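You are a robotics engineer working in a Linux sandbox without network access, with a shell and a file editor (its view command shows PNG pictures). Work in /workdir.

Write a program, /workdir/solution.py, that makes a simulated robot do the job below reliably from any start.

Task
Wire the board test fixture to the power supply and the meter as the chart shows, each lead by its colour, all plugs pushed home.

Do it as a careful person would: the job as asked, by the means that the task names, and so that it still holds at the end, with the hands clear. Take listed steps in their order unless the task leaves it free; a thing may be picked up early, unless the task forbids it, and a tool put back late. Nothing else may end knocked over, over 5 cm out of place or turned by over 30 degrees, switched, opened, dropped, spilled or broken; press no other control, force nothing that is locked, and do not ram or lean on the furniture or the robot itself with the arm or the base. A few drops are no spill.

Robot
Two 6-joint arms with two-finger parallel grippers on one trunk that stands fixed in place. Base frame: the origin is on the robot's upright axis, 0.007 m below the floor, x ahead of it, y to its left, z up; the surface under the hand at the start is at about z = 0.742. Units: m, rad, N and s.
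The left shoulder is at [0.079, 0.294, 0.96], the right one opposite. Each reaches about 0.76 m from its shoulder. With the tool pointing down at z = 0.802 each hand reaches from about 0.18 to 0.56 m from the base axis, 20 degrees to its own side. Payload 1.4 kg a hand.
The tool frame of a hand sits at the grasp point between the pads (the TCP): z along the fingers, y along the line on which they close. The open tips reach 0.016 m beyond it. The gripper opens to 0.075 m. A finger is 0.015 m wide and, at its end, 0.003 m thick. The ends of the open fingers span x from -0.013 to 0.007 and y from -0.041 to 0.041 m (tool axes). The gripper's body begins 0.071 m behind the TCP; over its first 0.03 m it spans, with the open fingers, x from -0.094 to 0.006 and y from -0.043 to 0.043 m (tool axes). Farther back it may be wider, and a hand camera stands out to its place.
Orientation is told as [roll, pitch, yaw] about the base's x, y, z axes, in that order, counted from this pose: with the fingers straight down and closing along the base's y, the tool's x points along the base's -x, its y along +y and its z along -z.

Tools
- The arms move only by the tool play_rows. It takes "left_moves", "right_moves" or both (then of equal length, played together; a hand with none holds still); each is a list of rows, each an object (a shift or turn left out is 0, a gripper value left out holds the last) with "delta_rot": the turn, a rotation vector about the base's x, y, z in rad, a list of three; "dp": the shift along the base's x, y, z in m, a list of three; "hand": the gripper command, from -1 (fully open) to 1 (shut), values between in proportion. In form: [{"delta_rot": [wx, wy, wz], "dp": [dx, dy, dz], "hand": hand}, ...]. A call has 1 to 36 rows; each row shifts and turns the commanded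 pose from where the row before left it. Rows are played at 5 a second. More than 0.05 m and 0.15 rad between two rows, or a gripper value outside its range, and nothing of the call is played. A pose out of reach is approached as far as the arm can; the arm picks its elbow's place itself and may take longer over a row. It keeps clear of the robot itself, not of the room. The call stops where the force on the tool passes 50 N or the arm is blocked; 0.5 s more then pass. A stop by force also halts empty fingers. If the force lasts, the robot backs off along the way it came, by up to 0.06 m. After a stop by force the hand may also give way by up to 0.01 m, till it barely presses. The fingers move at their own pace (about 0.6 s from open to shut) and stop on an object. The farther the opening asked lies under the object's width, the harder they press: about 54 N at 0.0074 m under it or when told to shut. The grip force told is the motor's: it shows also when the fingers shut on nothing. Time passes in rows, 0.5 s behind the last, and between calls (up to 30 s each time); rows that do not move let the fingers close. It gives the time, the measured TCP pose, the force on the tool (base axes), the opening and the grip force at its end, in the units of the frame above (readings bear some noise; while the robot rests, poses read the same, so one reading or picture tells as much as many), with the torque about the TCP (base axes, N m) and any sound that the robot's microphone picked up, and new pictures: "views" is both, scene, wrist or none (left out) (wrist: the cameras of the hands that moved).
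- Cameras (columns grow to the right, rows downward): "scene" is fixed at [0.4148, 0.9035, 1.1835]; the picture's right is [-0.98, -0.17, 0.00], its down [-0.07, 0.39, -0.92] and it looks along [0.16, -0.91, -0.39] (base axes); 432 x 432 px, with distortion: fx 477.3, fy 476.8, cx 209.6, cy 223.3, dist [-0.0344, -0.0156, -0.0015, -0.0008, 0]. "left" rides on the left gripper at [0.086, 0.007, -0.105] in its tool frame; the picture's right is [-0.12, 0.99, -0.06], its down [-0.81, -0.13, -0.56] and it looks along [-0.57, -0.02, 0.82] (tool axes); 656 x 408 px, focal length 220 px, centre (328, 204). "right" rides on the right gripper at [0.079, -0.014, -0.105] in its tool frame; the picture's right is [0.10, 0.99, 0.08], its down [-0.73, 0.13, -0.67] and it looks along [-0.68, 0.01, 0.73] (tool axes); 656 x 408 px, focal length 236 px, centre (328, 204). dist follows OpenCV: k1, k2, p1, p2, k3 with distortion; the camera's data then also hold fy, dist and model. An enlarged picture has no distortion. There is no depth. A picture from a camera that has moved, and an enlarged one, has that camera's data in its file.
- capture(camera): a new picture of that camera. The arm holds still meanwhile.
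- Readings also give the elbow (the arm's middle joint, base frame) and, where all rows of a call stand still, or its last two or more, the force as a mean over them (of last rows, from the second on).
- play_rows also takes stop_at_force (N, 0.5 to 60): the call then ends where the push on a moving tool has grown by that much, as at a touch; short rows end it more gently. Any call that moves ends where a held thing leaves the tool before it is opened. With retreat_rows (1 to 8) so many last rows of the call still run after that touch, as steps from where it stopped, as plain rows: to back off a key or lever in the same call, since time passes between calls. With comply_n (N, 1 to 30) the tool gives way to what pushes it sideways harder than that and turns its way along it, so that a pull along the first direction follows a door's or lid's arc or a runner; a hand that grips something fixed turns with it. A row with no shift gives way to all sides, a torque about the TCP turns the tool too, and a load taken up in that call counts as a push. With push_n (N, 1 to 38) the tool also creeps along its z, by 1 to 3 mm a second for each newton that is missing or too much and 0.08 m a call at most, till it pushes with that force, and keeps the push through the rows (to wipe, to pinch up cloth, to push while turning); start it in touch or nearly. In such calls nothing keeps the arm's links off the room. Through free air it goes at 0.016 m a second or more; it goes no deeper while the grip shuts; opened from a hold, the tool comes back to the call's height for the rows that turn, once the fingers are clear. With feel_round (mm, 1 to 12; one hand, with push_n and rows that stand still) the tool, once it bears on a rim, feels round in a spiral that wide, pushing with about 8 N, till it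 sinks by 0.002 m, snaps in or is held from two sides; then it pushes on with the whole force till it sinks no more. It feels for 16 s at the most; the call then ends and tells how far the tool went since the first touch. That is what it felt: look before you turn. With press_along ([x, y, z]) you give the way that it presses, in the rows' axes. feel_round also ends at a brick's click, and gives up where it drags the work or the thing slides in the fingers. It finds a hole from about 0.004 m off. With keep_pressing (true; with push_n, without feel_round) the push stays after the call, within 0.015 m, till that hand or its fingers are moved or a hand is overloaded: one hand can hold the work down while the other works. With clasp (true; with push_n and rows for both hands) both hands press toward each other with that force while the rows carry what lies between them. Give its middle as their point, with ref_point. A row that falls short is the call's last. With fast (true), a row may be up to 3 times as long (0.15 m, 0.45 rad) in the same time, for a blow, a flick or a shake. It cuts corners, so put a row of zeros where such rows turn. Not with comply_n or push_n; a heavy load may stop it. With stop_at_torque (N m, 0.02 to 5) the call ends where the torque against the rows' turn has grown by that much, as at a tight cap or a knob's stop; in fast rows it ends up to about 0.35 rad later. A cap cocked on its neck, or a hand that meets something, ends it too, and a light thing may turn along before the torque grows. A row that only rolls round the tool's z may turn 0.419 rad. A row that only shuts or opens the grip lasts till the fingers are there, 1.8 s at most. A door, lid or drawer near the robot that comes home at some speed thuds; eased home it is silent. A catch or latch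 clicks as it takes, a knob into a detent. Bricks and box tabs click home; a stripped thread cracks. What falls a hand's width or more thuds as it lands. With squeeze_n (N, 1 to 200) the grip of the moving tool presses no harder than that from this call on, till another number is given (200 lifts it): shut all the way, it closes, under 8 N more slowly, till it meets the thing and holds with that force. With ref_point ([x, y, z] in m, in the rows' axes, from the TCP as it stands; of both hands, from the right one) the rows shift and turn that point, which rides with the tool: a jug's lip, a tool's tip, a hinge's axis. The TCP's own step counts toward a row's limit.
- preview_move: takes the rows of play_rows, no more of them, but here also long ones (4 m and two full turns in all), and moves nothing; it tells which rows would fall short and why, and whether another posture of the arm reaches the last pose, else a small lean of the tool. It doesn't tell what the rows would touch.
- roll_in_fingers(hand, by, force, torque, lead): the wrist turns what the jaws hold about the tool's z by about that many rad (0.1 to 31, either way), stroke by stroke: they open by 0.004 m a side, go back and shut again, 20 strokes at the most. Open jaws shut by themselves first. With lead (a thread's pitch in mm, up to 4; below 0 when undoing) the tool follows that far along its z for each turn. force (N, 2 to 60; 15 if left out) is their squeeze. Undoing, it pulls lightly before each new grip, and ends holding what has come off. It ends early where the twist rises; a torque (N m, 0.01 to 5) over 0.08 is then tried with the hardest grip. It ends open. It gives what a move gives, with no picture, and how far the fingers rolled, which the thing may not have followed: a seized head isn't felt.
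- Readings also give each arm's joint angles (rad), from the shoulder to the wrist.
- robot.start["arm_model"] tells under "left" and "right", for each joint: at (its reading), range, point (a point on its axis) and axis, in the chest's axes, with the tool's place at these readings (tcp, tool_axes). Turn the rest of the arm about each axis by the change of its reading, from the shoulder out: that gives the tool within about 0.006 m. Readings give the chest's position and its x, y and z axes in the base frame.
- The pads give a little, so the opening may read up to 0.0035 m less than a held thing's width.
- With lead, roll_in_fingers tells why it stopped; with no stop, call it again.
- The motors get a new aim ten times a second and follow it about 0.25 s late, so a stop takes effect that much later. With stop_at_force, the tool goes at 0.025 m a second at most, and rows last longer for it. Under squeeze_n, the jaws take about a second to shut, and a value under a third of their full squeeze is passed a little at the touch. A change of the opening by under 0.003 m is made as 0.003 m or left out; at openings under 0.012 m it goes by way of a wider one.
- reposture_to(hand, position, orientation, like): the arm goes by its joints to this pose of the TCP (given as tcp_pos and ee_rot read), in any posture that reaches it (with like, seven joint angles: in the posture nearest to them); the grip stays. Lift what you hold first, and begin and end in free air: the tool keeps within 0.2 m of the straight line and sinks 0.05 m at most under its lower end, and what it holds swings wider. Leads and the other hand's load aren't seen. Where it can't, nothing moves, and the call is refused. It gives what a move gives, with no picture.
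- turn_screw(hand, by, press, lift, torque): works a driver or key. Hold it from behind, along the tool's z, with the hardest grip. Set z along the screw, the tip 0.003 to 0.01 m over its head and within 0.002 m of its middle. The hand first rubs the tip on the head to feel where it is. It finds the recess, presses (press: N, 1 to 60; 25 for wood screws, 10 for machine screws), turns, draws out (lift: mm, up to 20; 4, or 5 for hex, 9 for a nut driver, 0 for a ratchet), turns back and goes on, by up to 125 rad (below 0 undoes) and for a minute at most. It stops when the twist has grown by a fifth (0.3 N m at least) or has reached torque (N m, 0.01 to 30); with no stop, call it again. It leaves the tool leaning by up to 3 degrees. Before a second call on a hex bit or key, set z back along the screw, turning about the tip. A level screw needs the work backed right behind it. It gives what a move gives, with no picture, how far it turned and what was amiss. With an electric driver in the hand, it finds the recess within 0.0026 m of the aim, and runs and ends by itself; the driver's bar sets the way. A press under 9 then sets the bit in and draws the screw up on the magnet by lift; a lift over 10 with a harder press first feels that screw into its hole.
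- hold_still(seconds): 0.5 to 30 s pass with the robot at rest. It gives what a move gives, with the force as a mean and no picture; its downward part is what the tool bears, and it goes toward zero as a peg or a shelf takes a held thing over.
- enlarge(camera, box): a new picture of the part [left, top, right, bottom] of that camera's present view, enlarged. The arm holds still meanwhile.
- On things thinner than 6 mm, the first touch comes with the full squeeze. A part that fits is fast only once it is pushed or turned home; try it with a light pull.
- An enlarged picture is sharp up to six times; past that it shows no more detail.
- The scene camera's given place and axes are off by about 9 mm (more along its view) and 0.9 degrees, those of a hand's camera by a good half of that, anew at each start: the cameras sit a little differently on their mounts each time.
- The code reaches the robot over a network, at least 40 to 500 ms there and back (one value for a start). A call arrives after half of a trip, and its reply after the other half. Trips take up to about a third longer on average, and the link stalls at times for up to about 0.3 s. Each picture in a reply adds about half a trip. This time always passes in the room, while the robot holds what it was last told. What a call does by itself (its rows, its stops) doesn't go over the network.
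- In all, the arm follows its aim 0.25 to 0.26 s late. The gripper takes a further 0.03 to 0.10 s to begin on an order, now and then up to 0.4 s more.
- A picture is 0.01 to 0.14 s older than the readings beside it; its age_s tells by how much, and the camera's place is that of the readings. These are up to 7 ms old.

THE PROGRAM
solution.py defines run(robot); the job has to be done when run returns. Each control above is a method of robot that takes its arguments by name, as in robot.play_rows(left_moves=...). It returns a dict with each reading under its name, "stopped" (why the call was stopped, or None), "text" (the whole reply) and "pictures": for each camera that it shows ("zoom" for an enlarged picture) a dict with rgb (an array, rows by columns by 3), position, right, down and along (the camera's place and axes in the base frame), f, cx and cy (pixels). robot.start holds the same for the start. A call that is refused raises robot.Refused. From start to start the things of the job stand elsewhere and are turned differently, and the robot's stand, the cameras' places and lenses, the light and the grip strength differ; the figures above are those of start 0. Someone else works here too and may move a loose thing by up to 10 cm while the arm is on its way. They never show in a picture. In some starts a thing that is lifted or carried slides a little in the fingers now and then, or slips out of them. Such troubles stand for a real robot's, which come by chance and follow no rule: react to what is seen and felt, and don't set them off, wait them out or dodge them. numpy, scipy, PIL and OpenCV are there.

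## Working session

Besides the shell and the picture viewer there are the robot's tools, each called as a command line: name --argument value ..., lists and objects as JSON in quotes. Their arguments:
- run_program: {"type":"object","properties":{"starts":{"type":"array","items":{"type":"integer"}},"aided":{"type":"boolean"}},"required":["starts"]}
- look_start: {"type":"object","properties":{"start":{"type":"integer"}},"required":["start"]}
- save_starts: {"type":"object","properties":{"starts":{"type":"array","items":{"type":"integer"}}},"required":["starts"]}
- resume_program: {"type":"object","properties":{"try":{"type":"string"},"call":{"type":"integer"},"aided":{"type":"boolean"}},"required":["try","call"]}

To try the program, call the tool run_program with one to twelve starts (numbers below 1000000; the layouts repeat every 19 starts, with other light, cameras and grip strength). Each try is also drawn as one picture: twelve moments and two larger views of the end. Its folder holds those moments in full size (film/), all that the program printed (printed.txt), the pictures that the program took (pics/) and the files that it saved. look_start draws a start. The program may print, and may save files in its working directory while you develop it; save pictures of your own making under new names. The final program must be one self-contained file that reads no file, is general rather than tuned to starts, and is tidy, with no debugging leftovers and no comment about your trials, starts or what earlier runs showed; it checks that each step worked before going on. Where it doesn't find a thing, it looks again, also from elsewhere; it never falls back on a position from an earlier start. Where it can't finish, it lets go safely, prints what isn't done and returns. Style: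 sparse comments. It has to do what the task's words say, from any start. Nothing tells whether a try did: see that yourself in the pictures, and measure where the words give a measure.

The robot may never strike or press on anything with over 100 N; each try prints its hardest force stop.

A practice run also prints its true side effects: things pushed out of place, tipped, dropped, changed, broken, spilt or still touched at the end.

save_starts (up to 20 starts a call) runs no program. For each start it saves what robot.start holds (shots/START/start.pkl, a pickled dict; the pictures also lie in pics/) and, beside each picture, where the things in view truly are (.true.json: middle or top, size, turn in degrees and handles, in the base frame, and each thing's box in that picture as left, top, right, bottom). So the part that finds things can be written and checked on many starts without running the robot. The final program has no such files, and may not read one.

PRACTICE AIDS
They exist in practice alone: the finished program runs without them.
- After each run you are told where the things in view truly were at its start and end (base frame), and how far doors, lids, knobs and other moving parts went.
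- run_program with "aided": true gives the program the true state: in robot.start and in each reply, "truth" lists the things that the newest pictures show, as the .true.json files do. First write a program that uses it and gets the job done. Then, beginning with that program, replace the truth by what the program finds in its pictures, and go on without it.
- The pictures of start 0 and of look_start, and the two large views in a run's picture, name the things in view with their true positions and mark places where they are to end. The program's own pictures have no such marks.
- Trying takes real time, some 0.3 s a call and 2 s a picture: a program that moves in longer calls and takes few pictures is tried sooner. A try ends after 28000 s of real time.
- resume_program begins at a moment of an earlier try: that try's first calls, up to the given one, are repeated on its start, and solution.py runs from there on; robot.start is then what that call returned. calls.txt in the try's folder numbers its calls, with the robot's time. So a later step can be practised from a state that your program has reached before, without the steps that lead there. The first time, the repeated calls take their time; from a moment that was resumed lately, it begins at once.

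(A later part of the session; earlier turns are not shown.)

```bash
cd /workdir; cat src/60_rig.py src/75_find.py
```

```text
# ---------------------------------------------------------------- the robot

ROOM = 18 * MM


class Trouble(Exception):
    """A step did not work."""


class Rig:
    """Moves and pictures, with the commanded poses kept track of."""

    def __init__(self, robot):
        self.robot = robot
        self.arms = [Arm(side, robot.start) for side in ("left", "right")]
        self.space = Space(0.85)
        self.bench = Bench(self.arms, self.space)
        self.reply = robot.start
        self.random = np.random.default_rng(0)

    def other(self, arm):
        return self.arms[arm is self.arms[0]]

    def obstacles(self, arm):
        return np.vstack([self.other(arm).balls(), self.bench.loops()])

    def call(self, control, **arguments):
        try:
            return getattr(self.robot, control)(**arguments)
        except self.robot.Refused as refusal:
            raise Trouble(f"{control} was refused: {refusal}") from None

    def play(self, arm, path, grip=None):
        """Run an arm through a list of postures."""
        self.heard, aims = "", [arm.aim]
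        for T in arm.chain(np.array(path))[1]:
            last, step = aims[-1], gap(aims[-1], T)
            count = int(max(length(step[:3]) / 0.049, length(step[3:]) / 0.149)) + 1
            aims += [nudged(last, step * (i + 1) / count) for i in range(count)]
        steps = np.round([gap(a, b) for a, b in zip(aims, aims[1:])], 7)
        for first in range(0, len(steps), 36):
            rows = [{"dp": step[:3].tolist(), "delta_rot": step[3:].tolist()} for step in steps[first:first + 36]]
            if grip is not None:
                rows[0]["hand"] = float(np.clip(1 - 2 * grip / 0.075, -1, 1))
            self.reply = self.call("play_rows", **{arm.side + "_moves": rows})
            for each in self.arms:
                each.update(self.reply)
            self.heard += " ".join(re.findall(r"^heard.*", self.reply["text"], re.MULTILINE))
            short = re.search(r"\(row (\d+):.*short by ([\d.]+) m", self.reply["text"])
            if self.reply["stopped"]:
                arm.aim = arm.read
                raise Trouble(f"the {arm.side} arm was stopped")
            if short:
                i = first + int(short[1]) - 1
                arm.aim = nudged(aims[i], steps[i] * max(0, 1 - (float(short[2]) + MM) / (length(steps[i, :3]) + MM)))
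                raise Trouble(f"the {arm.side} arm fell short")
            arm.aim = aims[first + len(rows)]

    def steps(self, arm, postures, pace=1.0):
        """Rows through the postures from the commanded one, eased in and out."""
        knots = np.array([arm.joints(arm.aim)] + list(postures))
        if not np.isfinite(knots).all():
            raise Trouble(f"out of the {arm.side} arm's reach")
        fine = np.vstack([np.linspace(a, b, 12, endpoint=False) for a, b in zip(knots, knots[1:])] + [knots[-1:]])
        T = arm.chain(fine)[1]
        shift = length(np.diff(T[:, :3, 3], axis=0))
        twist = np.linalg.norm(np.diff(T[:, :3, :3], axis=0), axis=(1, 2)) / np.sqrt(2)
        swing = abs(np.diff(fine, axis=0)).max(axis=1)
        way = np.r_[0, np.cumsum(np.max([shift / 0.042, twist / 0.135, swing / 0.2], axis=0) / pace + 1e-9)]
        count = int(np.ceil(way[-1])) + (way[-1] > 0.5)
        speeds = np.ones(count)
        speeds[[0, -1]] = 0.5
        marks = np.cumsum(speeds) / speeds.sum() * way[-1]
        return list(np.array([np.interp(marks, way, joint) for joint in fine.T]).T)

    def grip(self, arm, opening):
        self.play(arm, [arm.joints(arm.aim)] * 3, opening)

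    def room(self, arm, q, opening=None, load=None, others=None):
        """How far postures keep an arm and its load from the surroundings, from itself and from other balls."""
        balls = arm.balls(q, opening)
        room = np.minimum(apart(balls[..., :1, :], balls[..., -11:-2, :]) + 9 * MM, arm.leeway(q) + 12 * MM)
        if load is not None:
            balls = np.concatenate([balls, carried(arm.true_tool(q), load)], axis=-2)
        room = np.minimum(room, self.space.clearance(balls))
        return room if others is None else np.minimum(room, apart(balls, others))

    def fits(self, arm, q, opening):
        """Whether a posture leaves the fingertips just free and the rest of the arm some room."""
        balls = arm.balls(q, opening, fine=True)
        balls[:, 3] += np.clip(0.15 * (length(balls[:, :3] - arm.true_tool(q)[:3, 3]) - 0.03), -1.5 * MM, 7 * MM)
        return self.space.clearance(balls) > 0 and apart(balls[:1], balls[-11:-2]) > -12 * MM and arm.leeway(q) > 5 * MM

    def route(self, arm, goal, careful=True):
        """Postures that lead clear of everything to the goal, or None. A careful route also spares the leads."""
        start, other = arm.joints(arm.aim), self.other(arm)
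        others = np.vstack([other.balls(), carried(other.tool, other.load)])
        ends = np.array([start, goal])

        def margins(q):
            hand = carried(arm.true_tool(q), np.vstack([arm.hand(arm.opening), arm.load]))
            return np.c_[self.room(arm, q, None, arm.load, others), ROOM + careful * apart(hand, self.bench.loops())]

        tight = margins(ends)

        def clear(q):
            need = np.minimum((tight + 0.08 * length(q[:, None] - ends)[..., None]).min(axis=1), ROOM) - 2 * MM
            good = (arm.ease(q) > min(0.04, arm.ease(ends).min() - 0.001)) & (margins(q) > need).all(axis=1)
            if arm.plug and (careful or arm.plug.mate.home):
                slack = arm.plug.slack(arm.true_tool(np.vstack([ends, q])) @ arm.hold)
                good &= slack[2:] > min(0, slack[:2].min()) - 0.01
            return good

        def free(a, b):
            return clear(np.linspace(a, b, int(4 + 22 * abs(a - b).max()))).all()

        def cost(*knots):
            tcp = arm.chain(np.vstack([np.linspace(a, b, 6) for a, b in zip(knots, knots[1:])]))[1][:, :3, 3]
            return length(np.diff(tcp, axis=0)).sum() + 0.1 * length(np.diff(knots, axis=0)).sum()

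        if free(start, goal):
            return [goal]
        outward, inward = [start], [goal]
        for spread in (0.12, 0.2, 0.3, 0.45, 0.6, 0.3, 0.45, 0.6):
            shares = np.clip(self.random.uniform(-0.2, 1.2, (50, 1)), 0, 1)
            vias = start + shares * (goal - start) + self.random.normal(0, spread, (50, 6))
            for via in sorted(vias[clear(vias)], key=lambda via: cost(start, via, goal)):
                first, second = free(start, via), free(via, goal)
                if first and second:
                    return [via, goal]
                outward += [via] * int(first)
                inward += [via] * int(second)
            pairs = itertools.product(outward[-20:], inward[-20:])
            for a, b in sorted(pairs, key=lambda pair: cost(start, *pair, goal))[:200:5]:
                if free(a, b):
                    return [a, b, goal]
        return None

    def travel(self, arm, goal, grip=None, way=None):
        for tries_left in (2, 1, 0):
            way = way or (np.isfinite(goal).all() and (self.route(arm, goal) or self.route(arm, goal, careful=False)))
            if not way:
                raise Trouble(f"no clear way for the {arm.side} arm")
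            try:
                return self.play(arm, self.steps(arm, way, 0.7 if arm.plug else 1.0), grip)
            except Trouble:
                if self.reply["stopped"] or not tries_left:
                    raise
                way = None

    def line(self, arm, T, pace):
        """Rows that take the tool straight to a pose."""
        start = arm.true_tool(arm.joints(arm.aim))
        path = arm.solve(np.array([nudged(start, gap(start, T) * share) for share in (0.25, 0.5, 0.75, 1)]))
        if arm.ease(path).min() < 0.02:
            raise Trouble(f"out of the {arm.side} arm's reach")
        return self.steps(arm, path, pace)

    def glide(self, arm, T, shake=1.3, pace=0.15, grip=None):
        """Go straight to a pose, trembling so that the joints' friction does not hold the arm off its way."""
        rows = self.line(arm, T, pace)
        sizes = np.r_[np.ones(len(rows)), np.linspace(shake, 0.8, int(3.5 * shake)), 0]
        rows += rows[-1:] * (len(sizes) - len(rows))
        self.play(arm, arm.trembling(rows, sizes), grip)
        if shake >= 2:
            arm.aim = nudged(arm.aim, 0.7 * gap(arm.aim, arm.read))

    def settle(self, arm, T, point, tolerance, rounds):
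        """Glide to a pose until a point of the tool is there. Returns the offset that makes up for a lead's pull."""
        offset = np.zeros(3)
        for i in range(rounds):
            self.glide(arm, shifted(T, offset))
            miss = apply(T, point) - apply(arm.tool, point)
            if length(miss * [1, 1, 0.4]) < (1 + 0.18 * i) * tolerance or i == rounds - 1:
                return offset
            offset = np.clip(offset + 0.6 * miss, -8 * MM, 8 * MM)

    def withdraw(self, arm, distance=0.05):
        """Draw a hand up and back, as far as there is room."""
        tool = arm.tool
        ways = np.array([UP, unit(UP - tool[:3, 2]), -tool[:3, 2]])
        poses = shifted(tool, np.vstack([ways * distance * share for share in (1, 0.6, 0.3)]))
        q = arm.solve(poses)
        others = self.other(arm).balls()
        need = min(self.room(arm, arm.q, others=others), 8 * MM)
        good = (arm.ease(q) > 0.03) & (self.room(arm, np.nan_to_num(q), others=others) > need)
        if good.any():
            self.glide(arm, poses[np.argmax(good)], 0, 0.25)

    def make_way(self, arm, balls, margin=0.04):
        """Take an arm out of the way of these balls, unless it is already."""
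        if apart(arm.balls(), balls) > margin:
            return
        swing, reach, rise, tilt = np.array(list(itertools.product(
            np.arange(-1.0, 1.01, 0.25), (0.19, 0.24), (-0.01, 0.05, 0.12), (0.0, 0.6)))).T
        q = arm.joints(pose(attitude(swing, tilt), arm.shoulder + rz(swing)[..., 0] * (reach + 0.12 * tilt)[:, None]
                            + np.outer(rise + 0.1 * tilt, UP)))
        q = q[arm.ease(q) > 0.1]
        q = q[self.room(arm, q, others=self.obstacles(arm)) > ROOM]
        if len(q):
            gain = np.minimum(apart(arm.balls(q), balls), margin + 0.04) - 0.01 * length(q - arm.q)
            self.travel(arm, q[np.argmax(gain)])

    def face(self, arm, points, distance, liking, share=1.0):
        """Go where the camera sees that share of the points; liking rates directions to the eye and postures."""
        points = np.reshape(points, (-1, 3))
        target, count, draw = points.mean(axis=0), 12000, self.random.uniform
        R = attitude(heading(target - arm.shoulder) + draw(-2.3, 2.3, count), draw(-0.6, 1.4, count), draw(-0.9, 0.9, count))
        pixels = np.c_[draw((0.3, 0.2), (0.7, 0.45), (count, 2)) * arm.lens.size, np.ones(count)]
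        mount, opening = arm.true_mount(), arm.opening if arm.plug else IDLE
        offsets = apply(mount, unit(pixels @ np.linalg.inv(arm.lens.K).T) * draw(*distance, (count, 1)))
        q = arm.joints(pose(R, target - (R @ offsets[..., None])[..., 0]))
        q = q[arm.ease(q) > 0.1]
        cameras = arm.true_tool(q) @ mount
        x = apply(inverse(cameras), points) @ arm.lens.K.T
        uv = x[..., :2] / np.maximum(x[..., 2:], 1e-4)
        framed = ((uv > 6) & (uv < arm.lens.size - 6)).all(axis=2)
        columns, rows = np.moveaxis(np.int32(uv * framed[..., None]), -1, 0)
        arm.lens.T, arm.lens.balls = mount, arm.hand(opening, fine=True)
        framed = (framed * arm.lens.unhidden()[rows, columns]).mean(axis=1) >= share
        q, eyes = q[framed], cameras[framed, :3, 3]
        stretch = np.maximum(arm.chain(q)[0][:, 2, 0] - 0.5, 0)
        order = np.argsort(0.03 * length(q - arm.q) + 20 * stretch - liking(unit(eyes - target), q))[:600]
        others, tries = self.obstacles(arm), 4
        for batch in np.array_split(order, len(order) // 40 + 1):
            for i in batch[self.room(arm, q[batch], others=others) > ROOM + 5 * MM] if len(batch) else ():
                balls = np.vstack([arm.links(q[i]), self.other(arm).balls(fine=True)])
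                if (screened(eyes[i], points, balls) | self.space.hides(eyes[i], points)).mean() <= 1 - share:
                    way = self.route(arm, q[i])
                    if way:
                        self.travel(arm, q[i], None if arm.plug else IDLE, way)
                        return True
                    tries -= 1
                    if not tries:
                        return False
        return False

    def look(self, arm, at=None, zoom=1.0):
        """A picture from an arm's camera, enlarged about a point if one is given."""
        if at is None:
            picture = self.call("capture", camera=arm.side)["pictures"][arm.side]
        else:
            half = arm.lens.size / np.clip(zoom, 1.1, 6) / 2
            middle = np.clip(arm.lens.project(at, arm.true_camera(arm.q)), half, arm.lens.size - half)
            box = [int(round(edge)) for edge in np.r_[middle - half, middle + half]]
            picture = self.call("enlarge", camera=arm.side, box=box)["pictures"]["zoom"]
        view = View(picture)
        view.arm = arm
        view.q = arm.joints(view.read @ inverse(arm.mount))
        view.T = arm.true_camera(view.q)
        view.balls = np.vstack([arm.balls(view.q, fine=True), self.other(arm).balls(fine=True)])
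        return view
# ---------------------------------------------------------------- finding plugs

def spreads(shift, twist):
    """A pose's uncertainty from mm and degrees."""
    return np.r_[np.ones(3) * shift * MM, np.ones(3) * twist * DEG]


def close_up(rig, arm, T):
    middle = apply(T, [0, 0, -0.01])
    return rig.look(arm, middle, length(middle - arm.true_camera(arm.q)[:3, 3]) / 0.045)


def colour_maps(bench, view, centre, reach, dot):
    """The table round a point from above: its points, where it lies open to the view, and each lead's colour on it."""
    steps = np.arange(-reach, reach, dot)
    points = np.dstack(np.meshgrid(centre[0] + steps, centre[1] + steps, bench.z + 4 * MM))
    plane, size = pose(np.eye(3) * dot, points[0, 0]), (len(steps),) * 2
    rgb, valid = view.flatten(blur(view.rgb, 0.6), plane, size)
    hidden, body = (cv2.resize(np.float32(space.hides(view.eye, points[1::3, 1::3])), size) > 0.3 for space in (bench.space, BODY))
    robot = body | (view.flatten(view.unhidden(), plane, size)[0] == 0)
    valid &= (blur(np.float32(robot), 5 * MM / dot) < 0.05) & (bench.inside(points) > -0.025)
    bare = valid & ~hidden & (bench.inside(points) > 0)
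    usual = np.median(rgb[bare] if bare.sum() > 100 else rgb.reshape(-1, 3), axis=0)
    table = cv2.medianBlur(np.uint8(np.where(bare[..., None], rgb, usual)), 2 * int(0.03 / dot) + 1)
    r, g, b = np.moveaxis(np.log((np.float32(rgb) + 8) / (np.float32(table) + 8)), -1, 0)

    def ramp(x, low, high):
        return np.clip((x - low) / (high - low), 0, 1) * valid

    return points, bare, {
        "red": ramp(r - g, 0.2, 0.5),
        "yellow": ramp(g - b, 0.15, 0.45) * ramp(g - r, -0.35, -0.2),
        "white": ramp(b - r, 0.08, 0.25) * ramp(b, 0.15, 0.5) * (rgb[..., 2] < 1.4 * rgb[..., 0]),
        "black": ramp(b - r, 0.08, 0.28) * ramp(-r, 0.25, 0.6),
    }


def likely_plugs(bench, view, centre, colour):
    """Scores and poses of what looks like a plug of that colour in the view."""
    points, bare, maps = colour_maps(bench, view, centre, 0.3, 1.5 * MM)
    x, y = np.meshgrid(*[np.arange(-21, 22) * 1.5] * 2)
    angles, scores = np.arange(0, 360, 10) * DEG, []
    for angle in angles:
        u, v = x * np.cos(angle) + y * np.sin(angle), abs(y * np.cos(angle) - x * np.sin(angle))
        zones = ((1.0, (abs(u) < 13) & (v < 5)), (0.25, (abs(u + 20) < 6) & (v < 1.5)),
                 (-0.5, (abs(u) < 13) & (abs(v - 11) < 2)), (-0.4, (abs(u + 20) < 4) & (abs(v - 6.5) < 2)),
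                 (-0.15, (abs(u - 18) < 3) & (v < 6)), (-0.3, (abs(u - 27) < 3) & (v < 6)))
        scores.append(cv2.filter2D(maps[colour], -1, sum(weight * zone / zone.sum() for weight, zone in zones)))
    best = np.max(scores, axis=0) * (unit(view.eye - points)[..., 2] > 0.4) - 0.25 * ~bare
    found = []
    while best.max() > 0.5 and len(found) < 8:
        column, row = cv2.minMaxLoc(best)[3]
        angle = angles[np.argmax([score[row, column] for score in scores])]
        ray = points[row, column] + np.outer(np.arange(0, 0.15, MM), unit(view.eye - points[row, column]))
        place = ray[np.flatnonzero(ray[:, 2] < bench.ground(ray) + 5 * MM)[-1]]
        found.append((best.max(), lying(place, angle)))
        cv2.circle(best, (column, row), 6, 0, -1)
    return found


def lying(middle, yaw):
    """The pose of a plug that lies flat."""
    return pose(rz(yaw) @ ry(np.pi / 2) @ rz(np.pi), middle) @ pose(p=-MIDDLE)


def turned(T, R):
    """A plug's pose, turned about the middle of its body."""
    return T @ pose(R, MIDDLE) @ pose(p=-MIDDLE)


def credit(plug, views, T, shown):
    """How well the views show what is in sight of a plug."""
    return shown @ [0.65, 0.2, 0.15]


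def conviction(plug, views, T, shown):
    """How surely the views show a whole plug."""
    axis = apply(T, np.outer(np.linspace(-0.035, 0.01, 10), UP))
    exposed = min(1, 0.2 + max(view.sees(axis).mean() for view in views))
    return (np.prod((shown + 0.1) ** [0.6, 0.2, 0.2]) - 0.1) * exposed * max(plug.purity(view, T) for view in views)


def best_fit(views, guesses, spread, plays=None, rate=credit):
    """The plug, pose and rating that come out best from guesses of plug, pose and handicap."""
    fits = []
    for plug, guess, handicap in guesses:
        T, shown = plug.fit(views, guess, spread, plays)
        fits.append((plug, T, rate(plug, views, T, shown) - handicap, guess, shown))
    best = max(fits, key=lambda fit: fit[2])
    note("best", best[0], views, best[3], best[1], best[4])
    return best[:3]


def loose_ends(plug):
    """The kinds of plug that may lie about on this one's lead."""
    return [plug] if plug.kind == plug.mate.kind or plug.mate.standing else [plug, plug.mate]


def candidates(bench, view, centre, plug):
    """Ratings and poses of what may be a plug of this one's lead."""
    rated = []
    for score, guess in likely_plugs(bench, view, centre, plug.colour):
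        fits = [(end, [view], *end.fit([view], turned(guess, rx(flip)), spreads(3, 6)))
                for end in loose_ends(plug) for flip in (0, np.pi)]
        rated.append((score * max(conviction(*fit) for fit in fits) + 2 * max(score - 1, 0), guess))
    return rated


def recognise(rig, arm, plug, guess, least):
    """Look closely and from two sides at what may be a plug. Returns which end it is, its pose and the views, or None."""
    def rate(end, views, T, shown):
        return conviction(end, views, T, shown) - 25 * max(rig.bench.z - 3 * MM - apply(T, end.parts[0])[:, 2].min(), 0)

    def liking(directions, q):
        return 0.4 * directions[:, 2] - abs(directions @ first - 0.75) - (directions @ last > 0.8) * (len(views) > 1)

    rolls = np.array([0, 45] if plug.kind == "banana" else [0, 45, 90, -45]) * DEG
    spread, plays = spreads(np.array([2, 3, 3]), np.array([8, 6, 12])), [1.5 * MM] * 2
    views = [close_up(rig, arm, guess)]
    guesses = [(end, turned(guess, rx(flip) @ rz(roll)), 0.05 * bool(roll))
               for end in loose_ends(plug) for flip in (0, np.pi) for roll in rolls]
    end, T, score = best_fit(views, guesses, spread, None, conviction)
    if 0.2 < score < 0.6:
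        guesses = [(end, turned(T, ry(pitch * DEG) @ rx(flip) @ rz(roll)), 0.03 * bool(pitch))
                   for pitch in range(-60, 61, 30) for flip in (0, np.pi) for roll in rolls]
        end, T, score = best_fit(views, guesses, 1.5 * spread, None, conviction)
    if score < least - 0.05:
        return None
    guess, first = T, unit(views[0].eye - T[:3, 3])
    points = apply(T, np.outer([-0.035, -0.02, -0.005, 0.01], UP)) + 4 * MM * UP
    for _ in range(2):
        last = unit(views[-1].eye - guess[:3, 3])
        if not rig.face(arm, points, (0.19, 0.28), liking, 0.75):
            break
        views[1:] = [close_up(rig, arm, guess)]
        guesses = [(end, turned(guess, rz(roll)), 0.02 * bool(roll)) for end in loose_ends(plug) for roll in rolls]
        guesses += [(end, shifted(guess, first * rise), 0.03) for rise in (-0.01, 0.01, 0.02, 0.03)]
        end, T, score = best_fit(views, guesses, spread, plays, rate)
        if score < 0.6:
            across = unit(np.cross(first @ guess[:3, :3], UP))
            guesses = [(end, shifted(turned(guess, turn(across * tip * DEG)), first * rise), 0.03)
                       for tip in range(-80, 81, 20) for rise in (-0.008, 0.004, 0.016, 0.028, 0.04)]
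            end, T, score = best_fit(views, guesses + [(end, T, 0)], 1.5 * spread, plays, rate)
            guesses = [(end, turned(T, rz(roll)), 0.02 * bool(roll)) for end in loose_ends(plug) for roll in rolls]
            end, T, score = best_fit(views, guesses, spread, plays, rate)
        if score > least:
            break
    rise = apply(T, end.parts[0])[:, 2].min() - rig.bench.ground(apply(T, MIDDLE))
    if abs(T[2, :2]).max() > np.cos(7 * DEG) and abs(rise) < 0.013:
        T = shifted(T, first * (np.clip(rise, -MM, MM) - rise) / first[2])
    plugged = T[2, 2] < -0.9 and T[2, 3] > rig.bench.z + 0.022
    return (end, T, views) if score > least and not plugged else None


def open_cells(rig):
    """Points all over the table and the instruments."""
    cells = apply(rig.bench.row(), [(x, y, 0) for x in np.arange(-0.6, 0.6, 0.03) for y in np.arange(-0.3, 0.27, 0.03)])
    cells[:, 2] = rig.bench.ground(cells) + 0.01
    return cells[(rig.bench.inside(cells) > 0) & (rig.space.distance(cells) > 3 * MM)]


def overlook(rig, cells, centre, slant=UP):
    """A picture from above of the cells round one of them."""
    patch = cells[length(cells - centre) < 0.11]
    for arm in sorted(rig.arms, key=lambda arm: length(arm.shoulder - centre)):
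        rig.make_way(rig.other(arm), np.array([np.r_[centre + 0.15 * UP, 0.12]]))
        if rig.face(arm, patch, (0.27, 0.42), lambda directions, q: directions @ slant - 0.05 * abs(q[:, 5]), 0.85):
            break
    return rig.look(arm, patch.mean(axis=0), length(centre - arm.true_camera(arm.q)[:3, 3]) / 0.22)


def glimpse(rig, plugs):
    """Note roughly where each lead's plugs lie."""
    cells = open_cells(rig)
    centres = [cells[np.argmin(length(cells - apply(rig.bench.row(), [x, 0, 0])))] for x in (-0.33, 0.33)]
    views = [(overlook(rig, cells, centre), centre) for centre in centres]
    views += [(view, min(centres, key=lambda centre: length(centre - view.eye))) for view, _ in rig.bench.sightings[:2]]
    for plug in plugs:
        found = [(score, T) for view, centre in views for score, T in candidates(rig.bench, view, centre, plug)
                 if rig.space.distance(apply(T, MIDDLE), floor=False) > 0.01]
        plug.T = plug.mate.T = max(found, key=lambda guess: guess[0], default=(0, rig.bench.row()))[1]


def find(rig, plug, weary):
    """Search the table for a plug, outward from where it was last. Notes its pose and returns close views of it.

    If weary of the plug found before, one like it at the lead's other end comes first.
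    """
    bench, cells = rig.bench, open_cells(rig)
    if plug.mate.standing:
        cells = cells[length(cells - plug.mate.T[:3, 3]) < LEAD + 0.15]
    searched, start, refuted = np.zeros(len(cells)), apply(plug.T, MIDDLE), []
    odds, around = np.exp(-length(cells - start) / 0.08) + 0.02, length(cells[:, None] - cells) < 0.09
    for attempt in range(12):
        i = np.argmax(around @ (odds * 0.12 ** searched))
        centre, again = cells[i], searched[i] >= 1
        view = overlook(rig, cells, centre, unit(UP + rig.random.normal(0, 0.4, 3) * again))
        arm = view.arm
        searched += 0.4 * around[i]
        searched += view.sees(cells) & ~rig.space.hides(view.eye, cells) & (length(cells - centre) < 0.28)
        for panel in bench.placed():
            if view.sees(apply(panel.frame(bench), np.pad(panel.patches.reshape(-1, 2), ((0, 0), (0, 1))))).mean() > 0.7:
                bench.follow(view, panel, np.mean(list(panel.sockets.values()), axis=0))
        guesses = candidates(bench, view, centre, plug) + [(0.41, plug.T)] * (weary and plug.seen and attempt == 0)
        guesses = [(score - (weary and not plug.mate.standing and length(apply(T, MIDDLE) - start) < 0.012), T)
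                   for score, T in guesses if score > (0.2 if again else 0.4)]
        for _, T in sorted(guesses, key=lambda guess: -guess[0])[:4]:
            if sum(length(apply(T, MIDDLE) - place) < 7 * MM for place in refuted) <= again:
                refuted.append(apply(T, MIDDLE))
                if length(arm.q - view.q) > 0.05:
                    rig.travel(arm, view.q)
                found = recognise(rig, arm, plug, T, 0.42 if again else 0.5)
                if found:
                    end, end.T, views = found
                    end.seen = True
                    if not end.mate.seen:
                        end.mate.T = end.T
                    if end is plug:
                        return views
    raise Trouble("could not find the plug")
```

```bash
cd /workdir; cat src/00_head.py src/01_note.py src/45_plug.py src/50_bench.py src/70_survey.py
```

```text
"""Wire the board test fixture to the power supply and the meter."""
import base64
import contextlib
import itertools
import re
import zlib

import cv2
import numpy as np
from scipy.linalg import block_diag
from scipy.optimize import least_squares, linear_sum_assignment, minimize
from scipy.spatial.transform import Rotation

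MM = 0.001
DEG = np.pi / 180
UP = np.array([0.0, 0.0, 1.0])
DOWN = np.diag([-1.0, 1.0, -1.0])
def note(*things):
    HOOK(*things)
# ---------------------------------------------------------------- plugs

# Thickness, width and length of the body and of the metal, in mm at scale 1.
PLUGS = {"banana": (10.4, 10.4, 26.5, 3.6, 3.6, 13.3), "USB": (8.75, 15.45, 26.8, 4.3, 11.4, 8.45),
         "CHARGE": (7.8, 12.6, 26.8, 2.6, 8.0, 6.1)}
# How far apart the ends of a lead may be held.
LEAD = 0.33
BULK = np.array(list(itertools.product((-0.3, 0, 0.3), (-0.3, 0, 0.3), np.linspace(-0.9, -0.1, 12))))
MIDDLE = -13 * MM * UP
ENDS = np.outer([-26 * MM, 5 * MM], UP)
# The passes of a fit: how far it looks in mm, and the scatter and the blur in mm of each round of tries.
SEARCH = ((9, ((1.3, 0.8), (1.0, 0.6), (0.6, 0.5), (0.3, 0.3))), (6, ((1.0, 0.4), (0.4, 0.4), (0.15, 0.2))), (2, ()), (2, ()))
ROUND = unit(np.array([d for d in itertools.product(range(-2, 3), repeat=3) if np.abs(d).max() == 2]))


def rounded(low, high, radius):
    corners = np.array(list(itertools.product(*zip(np.add(low, radius), np.subtract(high, radius)))))
    return (corners[:, None] + radius * ROUND).reshape(-1, 3)


def ring(radius, z):
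    return rz(np.arange(24) * 15 * DEG)[..., 0] * radius + z * UP


class Plug:
    """One end of a lead. Its frame lies in the body's front face: z toward the tip, y along the width."""

    def __init__(self, colour, socket, scale):
        self.colour, self.socket = colour, socket
        self.kind = socket[1] if socket[1] in PLUGS else "banana"
        t, w, long, metal_t, metal_w, metal = np.array(PLUGS[self.kind]) * MM * scale
        self.size, self.metal = np.array([t, w, long]), metal
        if self.kind == "banana":
            tip = np.vstack([ring(metal_w / 2, 0), ring(metal_w / 2, metal - 2 * MM), ring(metal_w / 5, metal)])
        else:
            tip = rounded((-metal_t / 2, -metal_w / 2, -MM), (metal_t / 2, metal_w / 2, metal), 0.8 * MM)
        self.parts = [rounded((-t / 2, -w / 2, -long), (t / 2, w / 2, 0), 1.8 * MM),
                      np.vstack([ring(3.25 * MM, -long), ring(2.35 * MM, -long * 1.32)]), tip]
        self.balls = np.array([(0, 0, z, w / 2) for z in np.linspace(-long - 5 * MM, metal - 4 * MM, 5)])
        self.T = self.mate = self.grips = None
        self.tether, self.approaches = LEAD, []
        self.seen = self.standing = self.home = False

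    def __str__(self):
        return f"{self.colour} lead to {self.socket[0]} {self.socket[1]}"

    def slack(self, T):
        """How much farther than these poses the plug may go from the lead's other end."""
        return self.tether - length(T[..., :3, 3] - self.mate.T[:3, 3])

    def purity(self, view, T):
        """The share of the body that the view shows in one colour."""
        points = apply(T, BULK * self.size)
        colours = view.sample(view.project(points[view.sees(points)] if view.sees(points).any() else points)[None])[0]
        d = colours - np.median(colours, axis=0)
        return np.mean((length(d - d.mean(axis=1, keepdims=True)) < 0.3) & (abs(d.mean(axis=1)) < 0.45))

    def outline(self, view, T):
        """Visible points of the outline in the plug's frame, their outward normals in the picture, and their parts."""
        points, normals, hulls = [], [], []
        for part in self.parts:
            uv = view.project(apply(T, part))
            order = cv2.convexHull(np.float32(uv), returnPoints=False)[:, 0]
            order = np.r_[order, order[0]]
            sides = np.diff(uv[order], axis=0)
            way = np.r_[0, np.cumsum(length(sides) + 1e-9)]
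            marks = np.arange(0, way[-1], 0.6 * MM * view.f / length(T[:3, 3] - view.eye))[:300]
            outward = unit(sides[:, ::-1] * [1, -1])
            points.append(np.array([np.interp(marks, way, x) for x in part[order].T]).T)
            normals.append(outward[np.searchsorted(way, marks, "right") - 1])
            hulls.append((outward, (outward * uv[order[:-1]]).sum(axis=1)))
        parts = np.repeat(range(3), [len(p) for p in points])
        points, normals = np.vstack(points), np.vstack(normals)
        world = apply(T, points)
        keep = view.shows(world, 3) & ~screened(view.eye, world, view.balls) & (points[:, 2] > self.parts[1][-1, 2] + 0.1 * MM)
        for i, (outward, offset) in enumerate(hulls):
            keep &= (parts == i) | ((view.project(world) @ outward.T - offset).max(axis=1) > 1.5)
        return points[keep], normals[keep], parts[keep]

    def edges(self, view, T, offsets):
        """For each point of the outline: how well the picture shows an edge at each offset, and how the point moves."""
        points, normals, parts = self.outline(view, T)
        if (parts < 2).sum() < 8:
            return np.zeros((0, len(offsets))), np.zeros((0, 8)), parts[:0]
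        gain = view.f / ((T[:3, 3] - view.eye) @ view.T[:3, 2])
        uv = view.project(apply(T, points))
        span = max(1.2, 0.22 * MM * gain)
        inner, outer = (view.sample(uv[:, None] + normals[:, None] * (offsets * gain + d)[:, None]) for d in (-span, span))
        own = np.median(view.sample((uv - normals * 2.5 * MM * gain)[None, parts < 2])[0], axis=0)

        def unlike(a, b, shade):
            d = a - b
            mean = d.mean(axis=-1)
            return np.hypot(length(d - mean[..., None]), shade * mean)

        step = unlike(inner, outer, 0.7)
        near, far = unlike(inner, own, 0.25), unlike(outer, own, 0.25)
        plastic = (np.maximum(far - near, 0) + 0.25 * step) / (1 + (near / 0.5) ** 2)
        strength = np.where(parts[:, None] < 2, plastic, 0.8 * step)
        crest = cv2.dilate(strength, np.ones((1, 2 * int(2 * span / gain / (offsets[1] - offsets[0])) + 1)))
        score = (strength / (crest + 1e-6)) ** 3 * crest ** 2 / (crest ** 2 + 0.07 ** 2)
        moves = [((view.project(apply(T @ nudged(pose(), d), points)) - uv) * normals).sum(axis=1) for d in np.eye(6) * 1e-5]
        return score, np.c_[np.transpose(moves) / (1e-5 * gain), normals], parts

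    def fit(self, views, prior, spread, plays=None):
        """The pose that best explains the views, and the share of each part's outline that they show there.

        spread is how far the prior may be off, in the plug's axes; plays is how far each view may be off.
        """
        plays = np.repeat(plays or [0.05 * MM] * len(views), 2)
        spread = np.r_[spread, plays]
        random, z = np.random.default_rng(0), np.zeros(len(spread))
        pitch = 0.1 * MM
        for reach, rounds in SEARCH:
            reach = reach * MM + abs(z[6:] * plays).max() * 1.5
            offsets = np.arange(-reach, reach, pitch)
            T = prior @ nudged(pose(), (z * spread)[:6])
            scores, moves, parts = zip(*(self.edges(view, T, offsets) for view in views))
            J = np.c_[np.vstack(moves)[:, :6], block_diag(*(m[:, 6:] for m in moves))] * spread
            score, parts = np.vstack(scores), np.concatenate(parts)
            if not len(parts):
                return prior, np.zeros(3)
            zero, rows = J[:, :6] @ z[:6], np.arange(len(J))

            def columns(z):
                return np.clip(np.int32((z @ J.T - zero + reach) / pitch + 0.5), 0, len(offsets) - 1)

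            for scatter, width in rounds:
                wide = cv2.GaussianBlur(score, (0, 1), width * MM / pitch) * width / 0.25
                free = random.random((3000, len(z))) < np.linspace(0, 1, 3000)[:, None]
                tries = z + free * random.normal(0, scatter, free.shape)
                z = tries[np.argmax(wide[rows, columns(tries)].sum(axis=1) - 0.7 * (tries ** 2).sum(axis=1))]
            for width in (0.35 * MM, 0.25 * MM, 0.25 * MM):
                now = J @ z - zero
                best = np.argmax(score * (abs(offsets - now[:, None]) < 2 * width), axis=1)
                weight = score[rows, best] / (1 + ((offsets[best] - now) / (0.6 * width)) ** 2) / (0.3 * MM) ** 2
                z = np.linalg.solve(J.T * weight @ J + np.eye(len(z)), J.T * weight @ (offsets[best] + zero))
        shown = cv2.dilate(score, np.ones((1, 5)))[rows, columns(z)]
        return prior @ nudged(pose(), (z * spread)[:6]), np.bincount(parts, shown, 3) / (np.bincount(parts, minlength=3) + 2)
# ---------------------------------------------------------------- the bench

class Bench:
    """The table's height, the instruments on it, and the sightings that also calibrate the arms."""

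    def __init__(self, arms, space):
        self.arms, self.space = arms, space
        self.chart = Chart()
        self.table = None
        self.z, self.scale = 0.735, 1.015
        self.panels = {name: Panel(name) for name in CASES}
        self.sightings, self.plugs = [], []

    def placed(self):
        return [panel for panel in self.panels.values() if panel.place is not None]

    def row(self):
        """A frame in the middle of the row of instruments: x along it to the right, y to the back."""
        places = np.array([panel.place[:2] for panel in self.placed()])
        along = np.linalg.svd(places - places.mean(axis=0))[2][0]
        along *= np.sign(sum(np.cos(heading(along) - panel.place[2]) for panel in self.placed()))
        return pose(rz(heading(along)), np.r_[places.mean(axis=0), self.z])

    def furnish(self):
        """Enter what is known of the bench among the obstacles."""
        for panel in self.placed():
            width, depth, height = panel.size * self.scale
            T = pose(rz(panel.place[2]), np.r_[panel.place[:2], self.z])
            self.space.put(panel.name, T, (-width / 2, -depth / 2, -0.01), (width / 2, depth / 2, height))
            (x0, x1, y0, y1) = np.array(FITTINGS[panel.name]) * MM * self.scale
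            self.space.put((panel.name, "fitting"), T, (x0, y0, height - 0.01), (x1, y1, height + 6 * MM))
        for plug in self.plugs:
            self.space.blocks.pop(plug.socket, None)
            if plug.home:
                self.space.put(plug.socket, plug.T, -plug.size * [0.5, 0.5, 1.4], plug.size * [0.5, 0.5, 0])
        if self.chart.place is not None:
            width, height = np.array([0.22, 0.305]) * self.chart.place[3]
            T = self.chart.frame(np.r_[self.chart.place[:3], 1], self.z)
            self.space.put("chart", T, (-width, -0.02, -0.02), (width, height, 0.006))
            self.space.put("easel", T, (-width, -0.02, -0.17), (width, 0.6 * height, 0))

    def find_table(self, margin):
        """Find where the table's colour ends, and keep the arms from what stands round it."""
        row, dot = self.row(), 4 * MM
        x, y = np.meshgrid(np.arange(-0.8, 0.8, dot), np.arange(-0.45, 0.25, dot))
        points = apply(row, np.dstack([x, y, 0 * x]))
        total, count = np.zeros(x.shape), np.zeros(x.shape)
        for view, _ in self.sightings:
            plane, size = row @ pose(np.eye(3) * dot, (x[0, 0], y[0, 0], 0)), x.shape[::-1]
            rgb, valid = view.flatten(np.log(blur(np.float32(view.rgb), 0.8) + 8), plane, size)
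            valid &= (view.flatten(view.unhidden(), plane, size)[0] > 0) & ~self.space.hides(view.eye, points)
            valid &= (unit(view.eye - points)[..., 2] > 0.4)
            sample = valid & (abs(x) < 0.42) & (abs(y) < 0.12)
            if sample.sum() > 500:
                d = rgb - np.median(rgb[sample], axis=0)
                shade = d.mean(axis=2)
                total += valid * np.exp(-(length(d - shade[..., None]) / 0.13) ** 2 - (shade / 1.0) ** 2)
                count += valid
        likeness = total / np.maximum(count, 1)

        def edge(along, where, low, high):
            bins = np.int32(np.clip((along[where & (count > 0)] - low) / dot + 5, 0, (high - low) / dot + 10))
            n = np.convolve(np.bincount(bins, minlength=11)[1:-1], np.ones(4), "valid")
            level = np.convolve(np.bincount(bins, likeness[where & (count > 0)], 11)[1:-1], np.ones(4), "valid") / (n + 1)
            step = (level[:-4] - level[4:]) * np.minimum(np.minimum(n[:-4], n[4:]) / 150, 1)
            return step.max(), low + np.argmax(step) * dot

        def outline(yaw):
            u, v = x * np.cos(yaw) + y * np.sin(yaw), y * np.cos(yaw) - x * np.sin(yaw)
            sides = [edge(side * u, v > -0.15, 0.38, 0.62) for side in (-1, 1)]
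            return np.array(sides + [edge(-v, abs(u) < 0.45, 0.07, 0.4)])

        yaw = max(np.arange(-20, 20, 0.5) * DEG, key=lambda yaw: (outline(yaw)[:, 0] ** 2).sum())
        steps, edges = outline(yaw).T
        left, right, front = np.where(steps > 0.25, edges, (0.48, 0.48, 0.2))
        T = row @ pose(rz(yaw))
        self.table = inverse(T), np.array([-left, -front]), np.array([right, 0.35])
        self.space.put("side wall", T, (right - margin, -2, -1), (2, 2, 2))
        self.space.put("back wall", T, (-2, 0.35, -1), (2, 2, 2))
        self.space.put("cabinet", T, (-2, -2, -1), (margin - left - 0.01, 2, 0.112 + margin))

    def inside(self, points):
        """How far points are inside the table's edges."""
        T, low, high = self.table
        p = apply(T, points)[..., :2]
        return np.minimum(p - low, high - p).min(axis=-1)

    def ground(self, points):
        """The height of the table or the instrument under points."""
        z = np.full(np.shape(points)[:-1], self.z)
        for panel in self.placed():
            frame = panel.frame(self)
            z[(abs(apply(np.linalg.inv(frame), points)[..., :2]) < panel.size[:2] / 2).all(axis=-1)] = frame[2, 3]
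        return z

    def search(self, view, panel, least=7, share=0.45):
        """Where a view shows a panel, whichever way it is turned; None if it does not."""
        dot = 1.5 * MM
        z = self.z + panel.size[2] * self.scale
        reach = 2.0 * (view.T[2, 3] - z)
        plane = pose(np.eye(3) * dot, np.r_[view.T[:2, 3] - reach, z])
        flat, valid = view.flatten(np.log(view.grey + 20), plane, (int(2 * reach / dot),) * 2)
        x, y, w, h = cv2.boundingRect(np.uint8(valid))
        if min(w, h) < 150:
            return None
        flat = (blur(flat, 1.0) - blur(flat, 5))[y:y + h, x:x + w]
        flat = flat / np.sqrt(blur(flat ** 2, 8) + 0.01) * valid[y:y + h, x:x + w]
        guesses = []
        for yaw in np.arange(-200, 20, 5) * DEG:
            H = rz(yaw) * self.scale / dot
            H[:, 2] = 70, 70, 1
            model = panel.draw(H, (141, 141))
            scores = cv2.filter2D(flat, -1, blur(model, 1.0) - blur(model, 5), borderType=cv2.BORDER_CONSTANT)
            for _ in range(2):
                _, score, _, at = cv2.minMaxLoc(scores)
                guesses.append((score, np.r_[apply(plane, [at[0] + x, at[1] + y, 0])[:2], yaw]))
                cv2.circle(scores, at, 15, 0, -1)
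        guesses = [place for _, place in sorted(guesses, key=lambda guess: -guess[0])[:4]]
        counts = [len(track(view, panel, panel.frame(self, place), 0.012)[0]) for place in guesses]
        return guesses[np.argmax(counts)] if max(counts) >= max(least, share * len(panel.patches)) else None

    def align(self, view, panel, place, point):
        """How clearly a view shows a panel's print round a point, and the place near this one at which it does."""
        def match(twist):
            frame = panel.frame(self, place + [0, 0, twist])
            centre = apply(frame, point)
            clarity, strength, pixel = register(view, panel, frame, centre, 0.02)
            return strength - abs(twist), clarity, place + np.r_[(view.at_height(pixel, centre[2]) - centre)[:2], twist]

        matches = [match(twist * DEG) for twist in (0, -2, 2)]
        if matches[0][1] < CLEAR or matches[0][0] < max(matches[1][0], matches[2][0]):
            matches += [match(twist * DEG) for twist in (-12, -9, -7, -5, -3.5, -1, 1, 3.5, 5, 7, 9, 12)]
        return max(matches, key=lambda match: match[0])[1:]

    def follow(self, view, panel, point):
        """Take note if the view shows that a panel has moved. False if it does not show the panel."""
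        clarity, place = self.align(view, panel, panel.place, point)
        if clarity < CLEAR:
            place = self.search(view, panel, 4, 0.25)
            if place is not None:
                clarity, place = self.align(view, panel, place, point)
        if clarity >= CLEAR and length((place - panel.place) * [1, 1, 0.15]) > 4.5 * MM:
            for plug in self.plugs:
                if plug.standing and plug.socket[0] == panel.name:
                    plug.T = panel.frame(self, place) @ np.linalg.inv(panel.frame(self)) @ plug.T
            panel.place = place
            self.furnish()
        return clarity >= CLEAR

    def loops(self):
        """Balls round the arches that the leads make over their sockets."""
        return np.reshape([np.r_[plug.T[:3, 3] + 0.04 * UP, 0.048] for plug in self.plugs if plug.home], (-1, 4))

    def seat(self, plug):
        """The plug's pose when it is home."""
        panel = self.panels[plug.socket[0]]
        return pose(rz(panel.place[2]) @ DOWN, apply(panel.frame(self), panel.sockets[plug.socket[1]]))

    def sight(self, view, slack):
        """The print of every placed panel that the view shows, as name: (points, pixels)."""
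        seen = {panel.name: track(view, panel, panel.frame(self), slack) for panel in self.placed()}
        return {name: match for name, match in seen.items() if len(match[0]) >= 5}

    def points_of(self, seen, frames):
        return np.vstack([apply(frames[name], points) for name, (points, _) in seen.items()])

    def whitener(self, view, points):
        """Weights for a view's pixel errors that allow for the play in the arm's joints."""
        at = view.project(points)
        play = [nudged(view.T, d) for d in np.diag(np.repeat([0.4 * MM, 0.0015], 3))]
        play += [view.T @ inverse(view.arm.true_camera(view.q)) @ view.arm.true_camera(view.q + d)
                 for d in np.diag([0.003, 0, 0, 0.002, 0.002, 0.003])]
        J = np.array([(view.project(points, T) - at).ravel() for T in play])
        return np.linalg.inv(np.linalg.cholesky(J.T @ J + np.eye(at.size) * 0.15 ** 2 * view.f / 240))

    def adjust(self):
        """Fit the arms' errors, the table's height, the scale and the instruments' places to all sightings."""
        panels = self.placed()
        sightings = [(view, seen) for view, seen in self.sightings if seen]
        frames = {panel.name: panel.frame(self) for panel in panels}
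        weights = [self.whitener(view, self.points_of(seen, frames)) for view, seen in sightings]
        pixels = [np.vstack([uv for _, uv in seen.values()]) for _, seen in sightings]
        postures = np.array([view.q for view, _ in sightings])
        places = np.ravel([panel.place for panel in panels])
        mean = np.r_[ERROR_MEAN, ERROR_MEAN, 0.735, 1.015, places]
        spread = np.r_[ERROR_SPREAD, ERROR_SPREAD, 0.015, 0.03, [0.05, 0.05, 0.2] * len(panels)]

        def misfits(z):
            x = mean + z * spread
            self.z, self.scale = x[44:46]
            for i, arm in enumerate(self.arms):
                arm.errors = x[22 * i:22 * i + 22]
            for i, panel in enumerate(panels):
                panel.place = x[46 + 3 * i:49 + 3 * i]
                frames[panel.name] = panel.frame(self)
            cameras = {arm: arm.true_camera(postures) for arm in self.arms}
            return [weights[i] @ (view.project(self.points_of(seen, frames), cameras[view.arm][i]) - pixels[i]).ravel()
                    for i, (view, seen) in enumerate(sightings)]

        def errors(z):
            prints = [e / (1 + np.mean(e ** 2) / 3) ** 0.3 for e in misfits(z)]
            tips = [(arm.lens.project(TIPS, arm.true_mount()) - arm.tips) / 0.5 for arm in self.arms if arm.tips is not None]
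            return np.concatenate(prints + tips + [z])

        now = np.r_[self.arms[0].errors, self.arms[1].errors, self.z, self.scale, places]
        left = misfits(least_squares(errors, (now - mean) / spread, max_nfev=12, ftol=1e-4).x)
        for view, _ in self.sightings:
            view.T = view.arm.true_camera(view.q)
        return np.array([np.sqrt(np.mean(e ** 2)) for e in left])
# ---------------------------------------------------------------- getting to know the bench

def look_round(rig):
    """Find the three instruments."""
    bench = rig.bench

    def take_in(view):
        for panel in bench.panels.values():
            if panel.place is None:
                panel.place = bench.search(view, panel)
        bench.sightings.append((view, bench.sight(view, 0.045)))
        if bench.sightings[-1][1]:
            bench.adjust()

    for y, yaw, tilt in ((0.3, 12, 10), (0.12, -12, 8)):
        for arm in rig.arms:
            goal = arm.joints(pose(attitude(-arm.sign * yaw * DEG, tilt * DEG), (0.3, -arm.sign * y, 0.98)))
            rig.travel(arm, goal, IDLE)
            take_in(rig.look(arm))
    order = list(bench.panels.values())
    for attempt in range(12):
        missing = [panel for panel in order if panel.place is None]
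        if not missing:
            return
        spot = rig.random.uniform((0.25, -0.35), (0.55, 0.35))
        if attempt % 3 < 2 and bench.placed():
            known = bench.placed()[attempt % len(bench.placed())]
            spot = known.place[:2] + rz(known.place[2])[:2, 0] * 0.18 * (order.index(missing[0]) - order.index(known))
        spot, above = np.r_[spot, bench.z + 0.07], unit(UP + rig.random.normal(0, 0.1 * min(attempt, 4), 3))
        for arm in sorted(rig.arms, key=lambda arm: length(arm.shoulder - spot)):
            if rig.face(arm, spot, (0.24, 0.36), lambda directions, q: directions @ above):
                take_in(rig.look(arm))
                break
    raise Trouble("could not find all three instruments")


def read_chart(rig):
    bench, chart = rig.bench, rig.bench.chart
    row = bench.row()

    def unread():
        """The chart's frame, and points at the sockets whose lines are still to be read."""
        guess = np.r_[apply(row, [0, 0.2, 0])[:2], heading(row[:3, 0]), 1]
        frame = chart.frame(guess if chart.place is None else chart.place, bench.z)
        ends = [(x * k, y, 25) for socket, (x, y) in TERMINALS.items() if socket not in chart.lines for k in (0.8, 2.6)]
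        return frame, apply(frame, np.reshape(ends, (-1, 3)) * MM)

    def worth(view):
        points = unread()[1]
        sharp = length(points - view.eye) / view.f < 3.2 * MM
        return (view.shows(points) & sharp & ~screened(view.eye, points, view.balls)).sum()

    views = [view for view, _ in bench.sightings]
    for attempt in range(16):
        frame, points = unread()
        view = max(views, key=worth, default=None)
        if view and worth(view) >= (8 if chart.place is None else 2):
            views.remove(view)
        else:
            points = points[:8] if attempt % 4 > 1 else points
            arm = sorted(rig.arms, key=lambda arm: length(arm.shoulder - points.mean(axis=0)))[attempt % 2]
            facing = unit(frame[:3, 2] + rig.random.normal(0, 0.03 * attempt, 3))
            if not rig.face(arm, points, (0.3, 0.75), lambda directions, q: directions @ facing):
                continue
            middle = apply(frame, [0, 0.13, 0])
            view = rig.look(arm, middle, length(middle - arm.tool[:3, 3]) / 0.3)
        if chart.locate(view, bench.z, row[:2, 3], heading(row[:3, 0])):
            chart.read(view, bench.z)
            bench.furnish()
        if len(chart.lines) == len(TERMINALS):
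            return chart.wiring()
    raise Trouble("could not read the chart")


def calibrate(rig, arm, count):
    """Look at the instruments from postures that differ as much as they can."""
    bench = rig.bench
    panels = sorted(bench.placed(), key=lambda panel: length(panel.place[:2] - arm.shoulder[:2]))
    rig.make_way(rig.other(arm), np.array([np.r_[panel.place[:2], 0.92, 0.1] for panel in panels[:2]]), 0.1)
    for i in range(count):
        taken = np.array([view.q for view, seen in bench.sightings if view.arm is arm and seen] + [arm.q])

        def liking(directions, q):
            return length((q[:, None] - taken) * [1.5, 1, 1, 1, 1.5, 0.7]).min(axis=1) - 10 * (directions[:, 2] < 0.6)

        panel = panels[i % 2]
        corners = apply(panel.frame(bench), panel.size * [[0.4, 0.4, 0], [-0.4, 0.4, 0], [0.4, -0.4, 0], [-0.4, -0.4, 0]])
        if rig.face(arm, corners + 8 * MM * UP, (0.19, 0.3), liking):
            view = rig.look(arm)
            bench.sightings.append((view, bench.sight(view, 0.025)))
        if i in (2, count - 1):
            arm.find_tips([view for view, _ in bench.sightings if view.arm is arm])
            bench.adjust()
            bench.furnish()


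def survey(rig):
    """Map the bench and calibrate the arms. Returns the wiring that the chart shows."""
    bench, space = rig.bench, rig.space
    for side in (-1, 0, 1):
        space.put(("unseen", side), pose(rz(side * np.pi / 2)), (0.55 - 0.07 * abs(side), -1, 0), (1, 1, 2))
    look_round(rig)
    wiring = read_chart(rig)
    for side in (-1, 0, 1):
        del space.blocks["unseen", side]
    bench.find_table(0.03)
    space.floor = bench.z + 0.07
    for arm in rig.arms:
        calibrate(rig, arm, 8)
    bench.find_table(0.003)
    space.floor = bench.z
    return wiring
```

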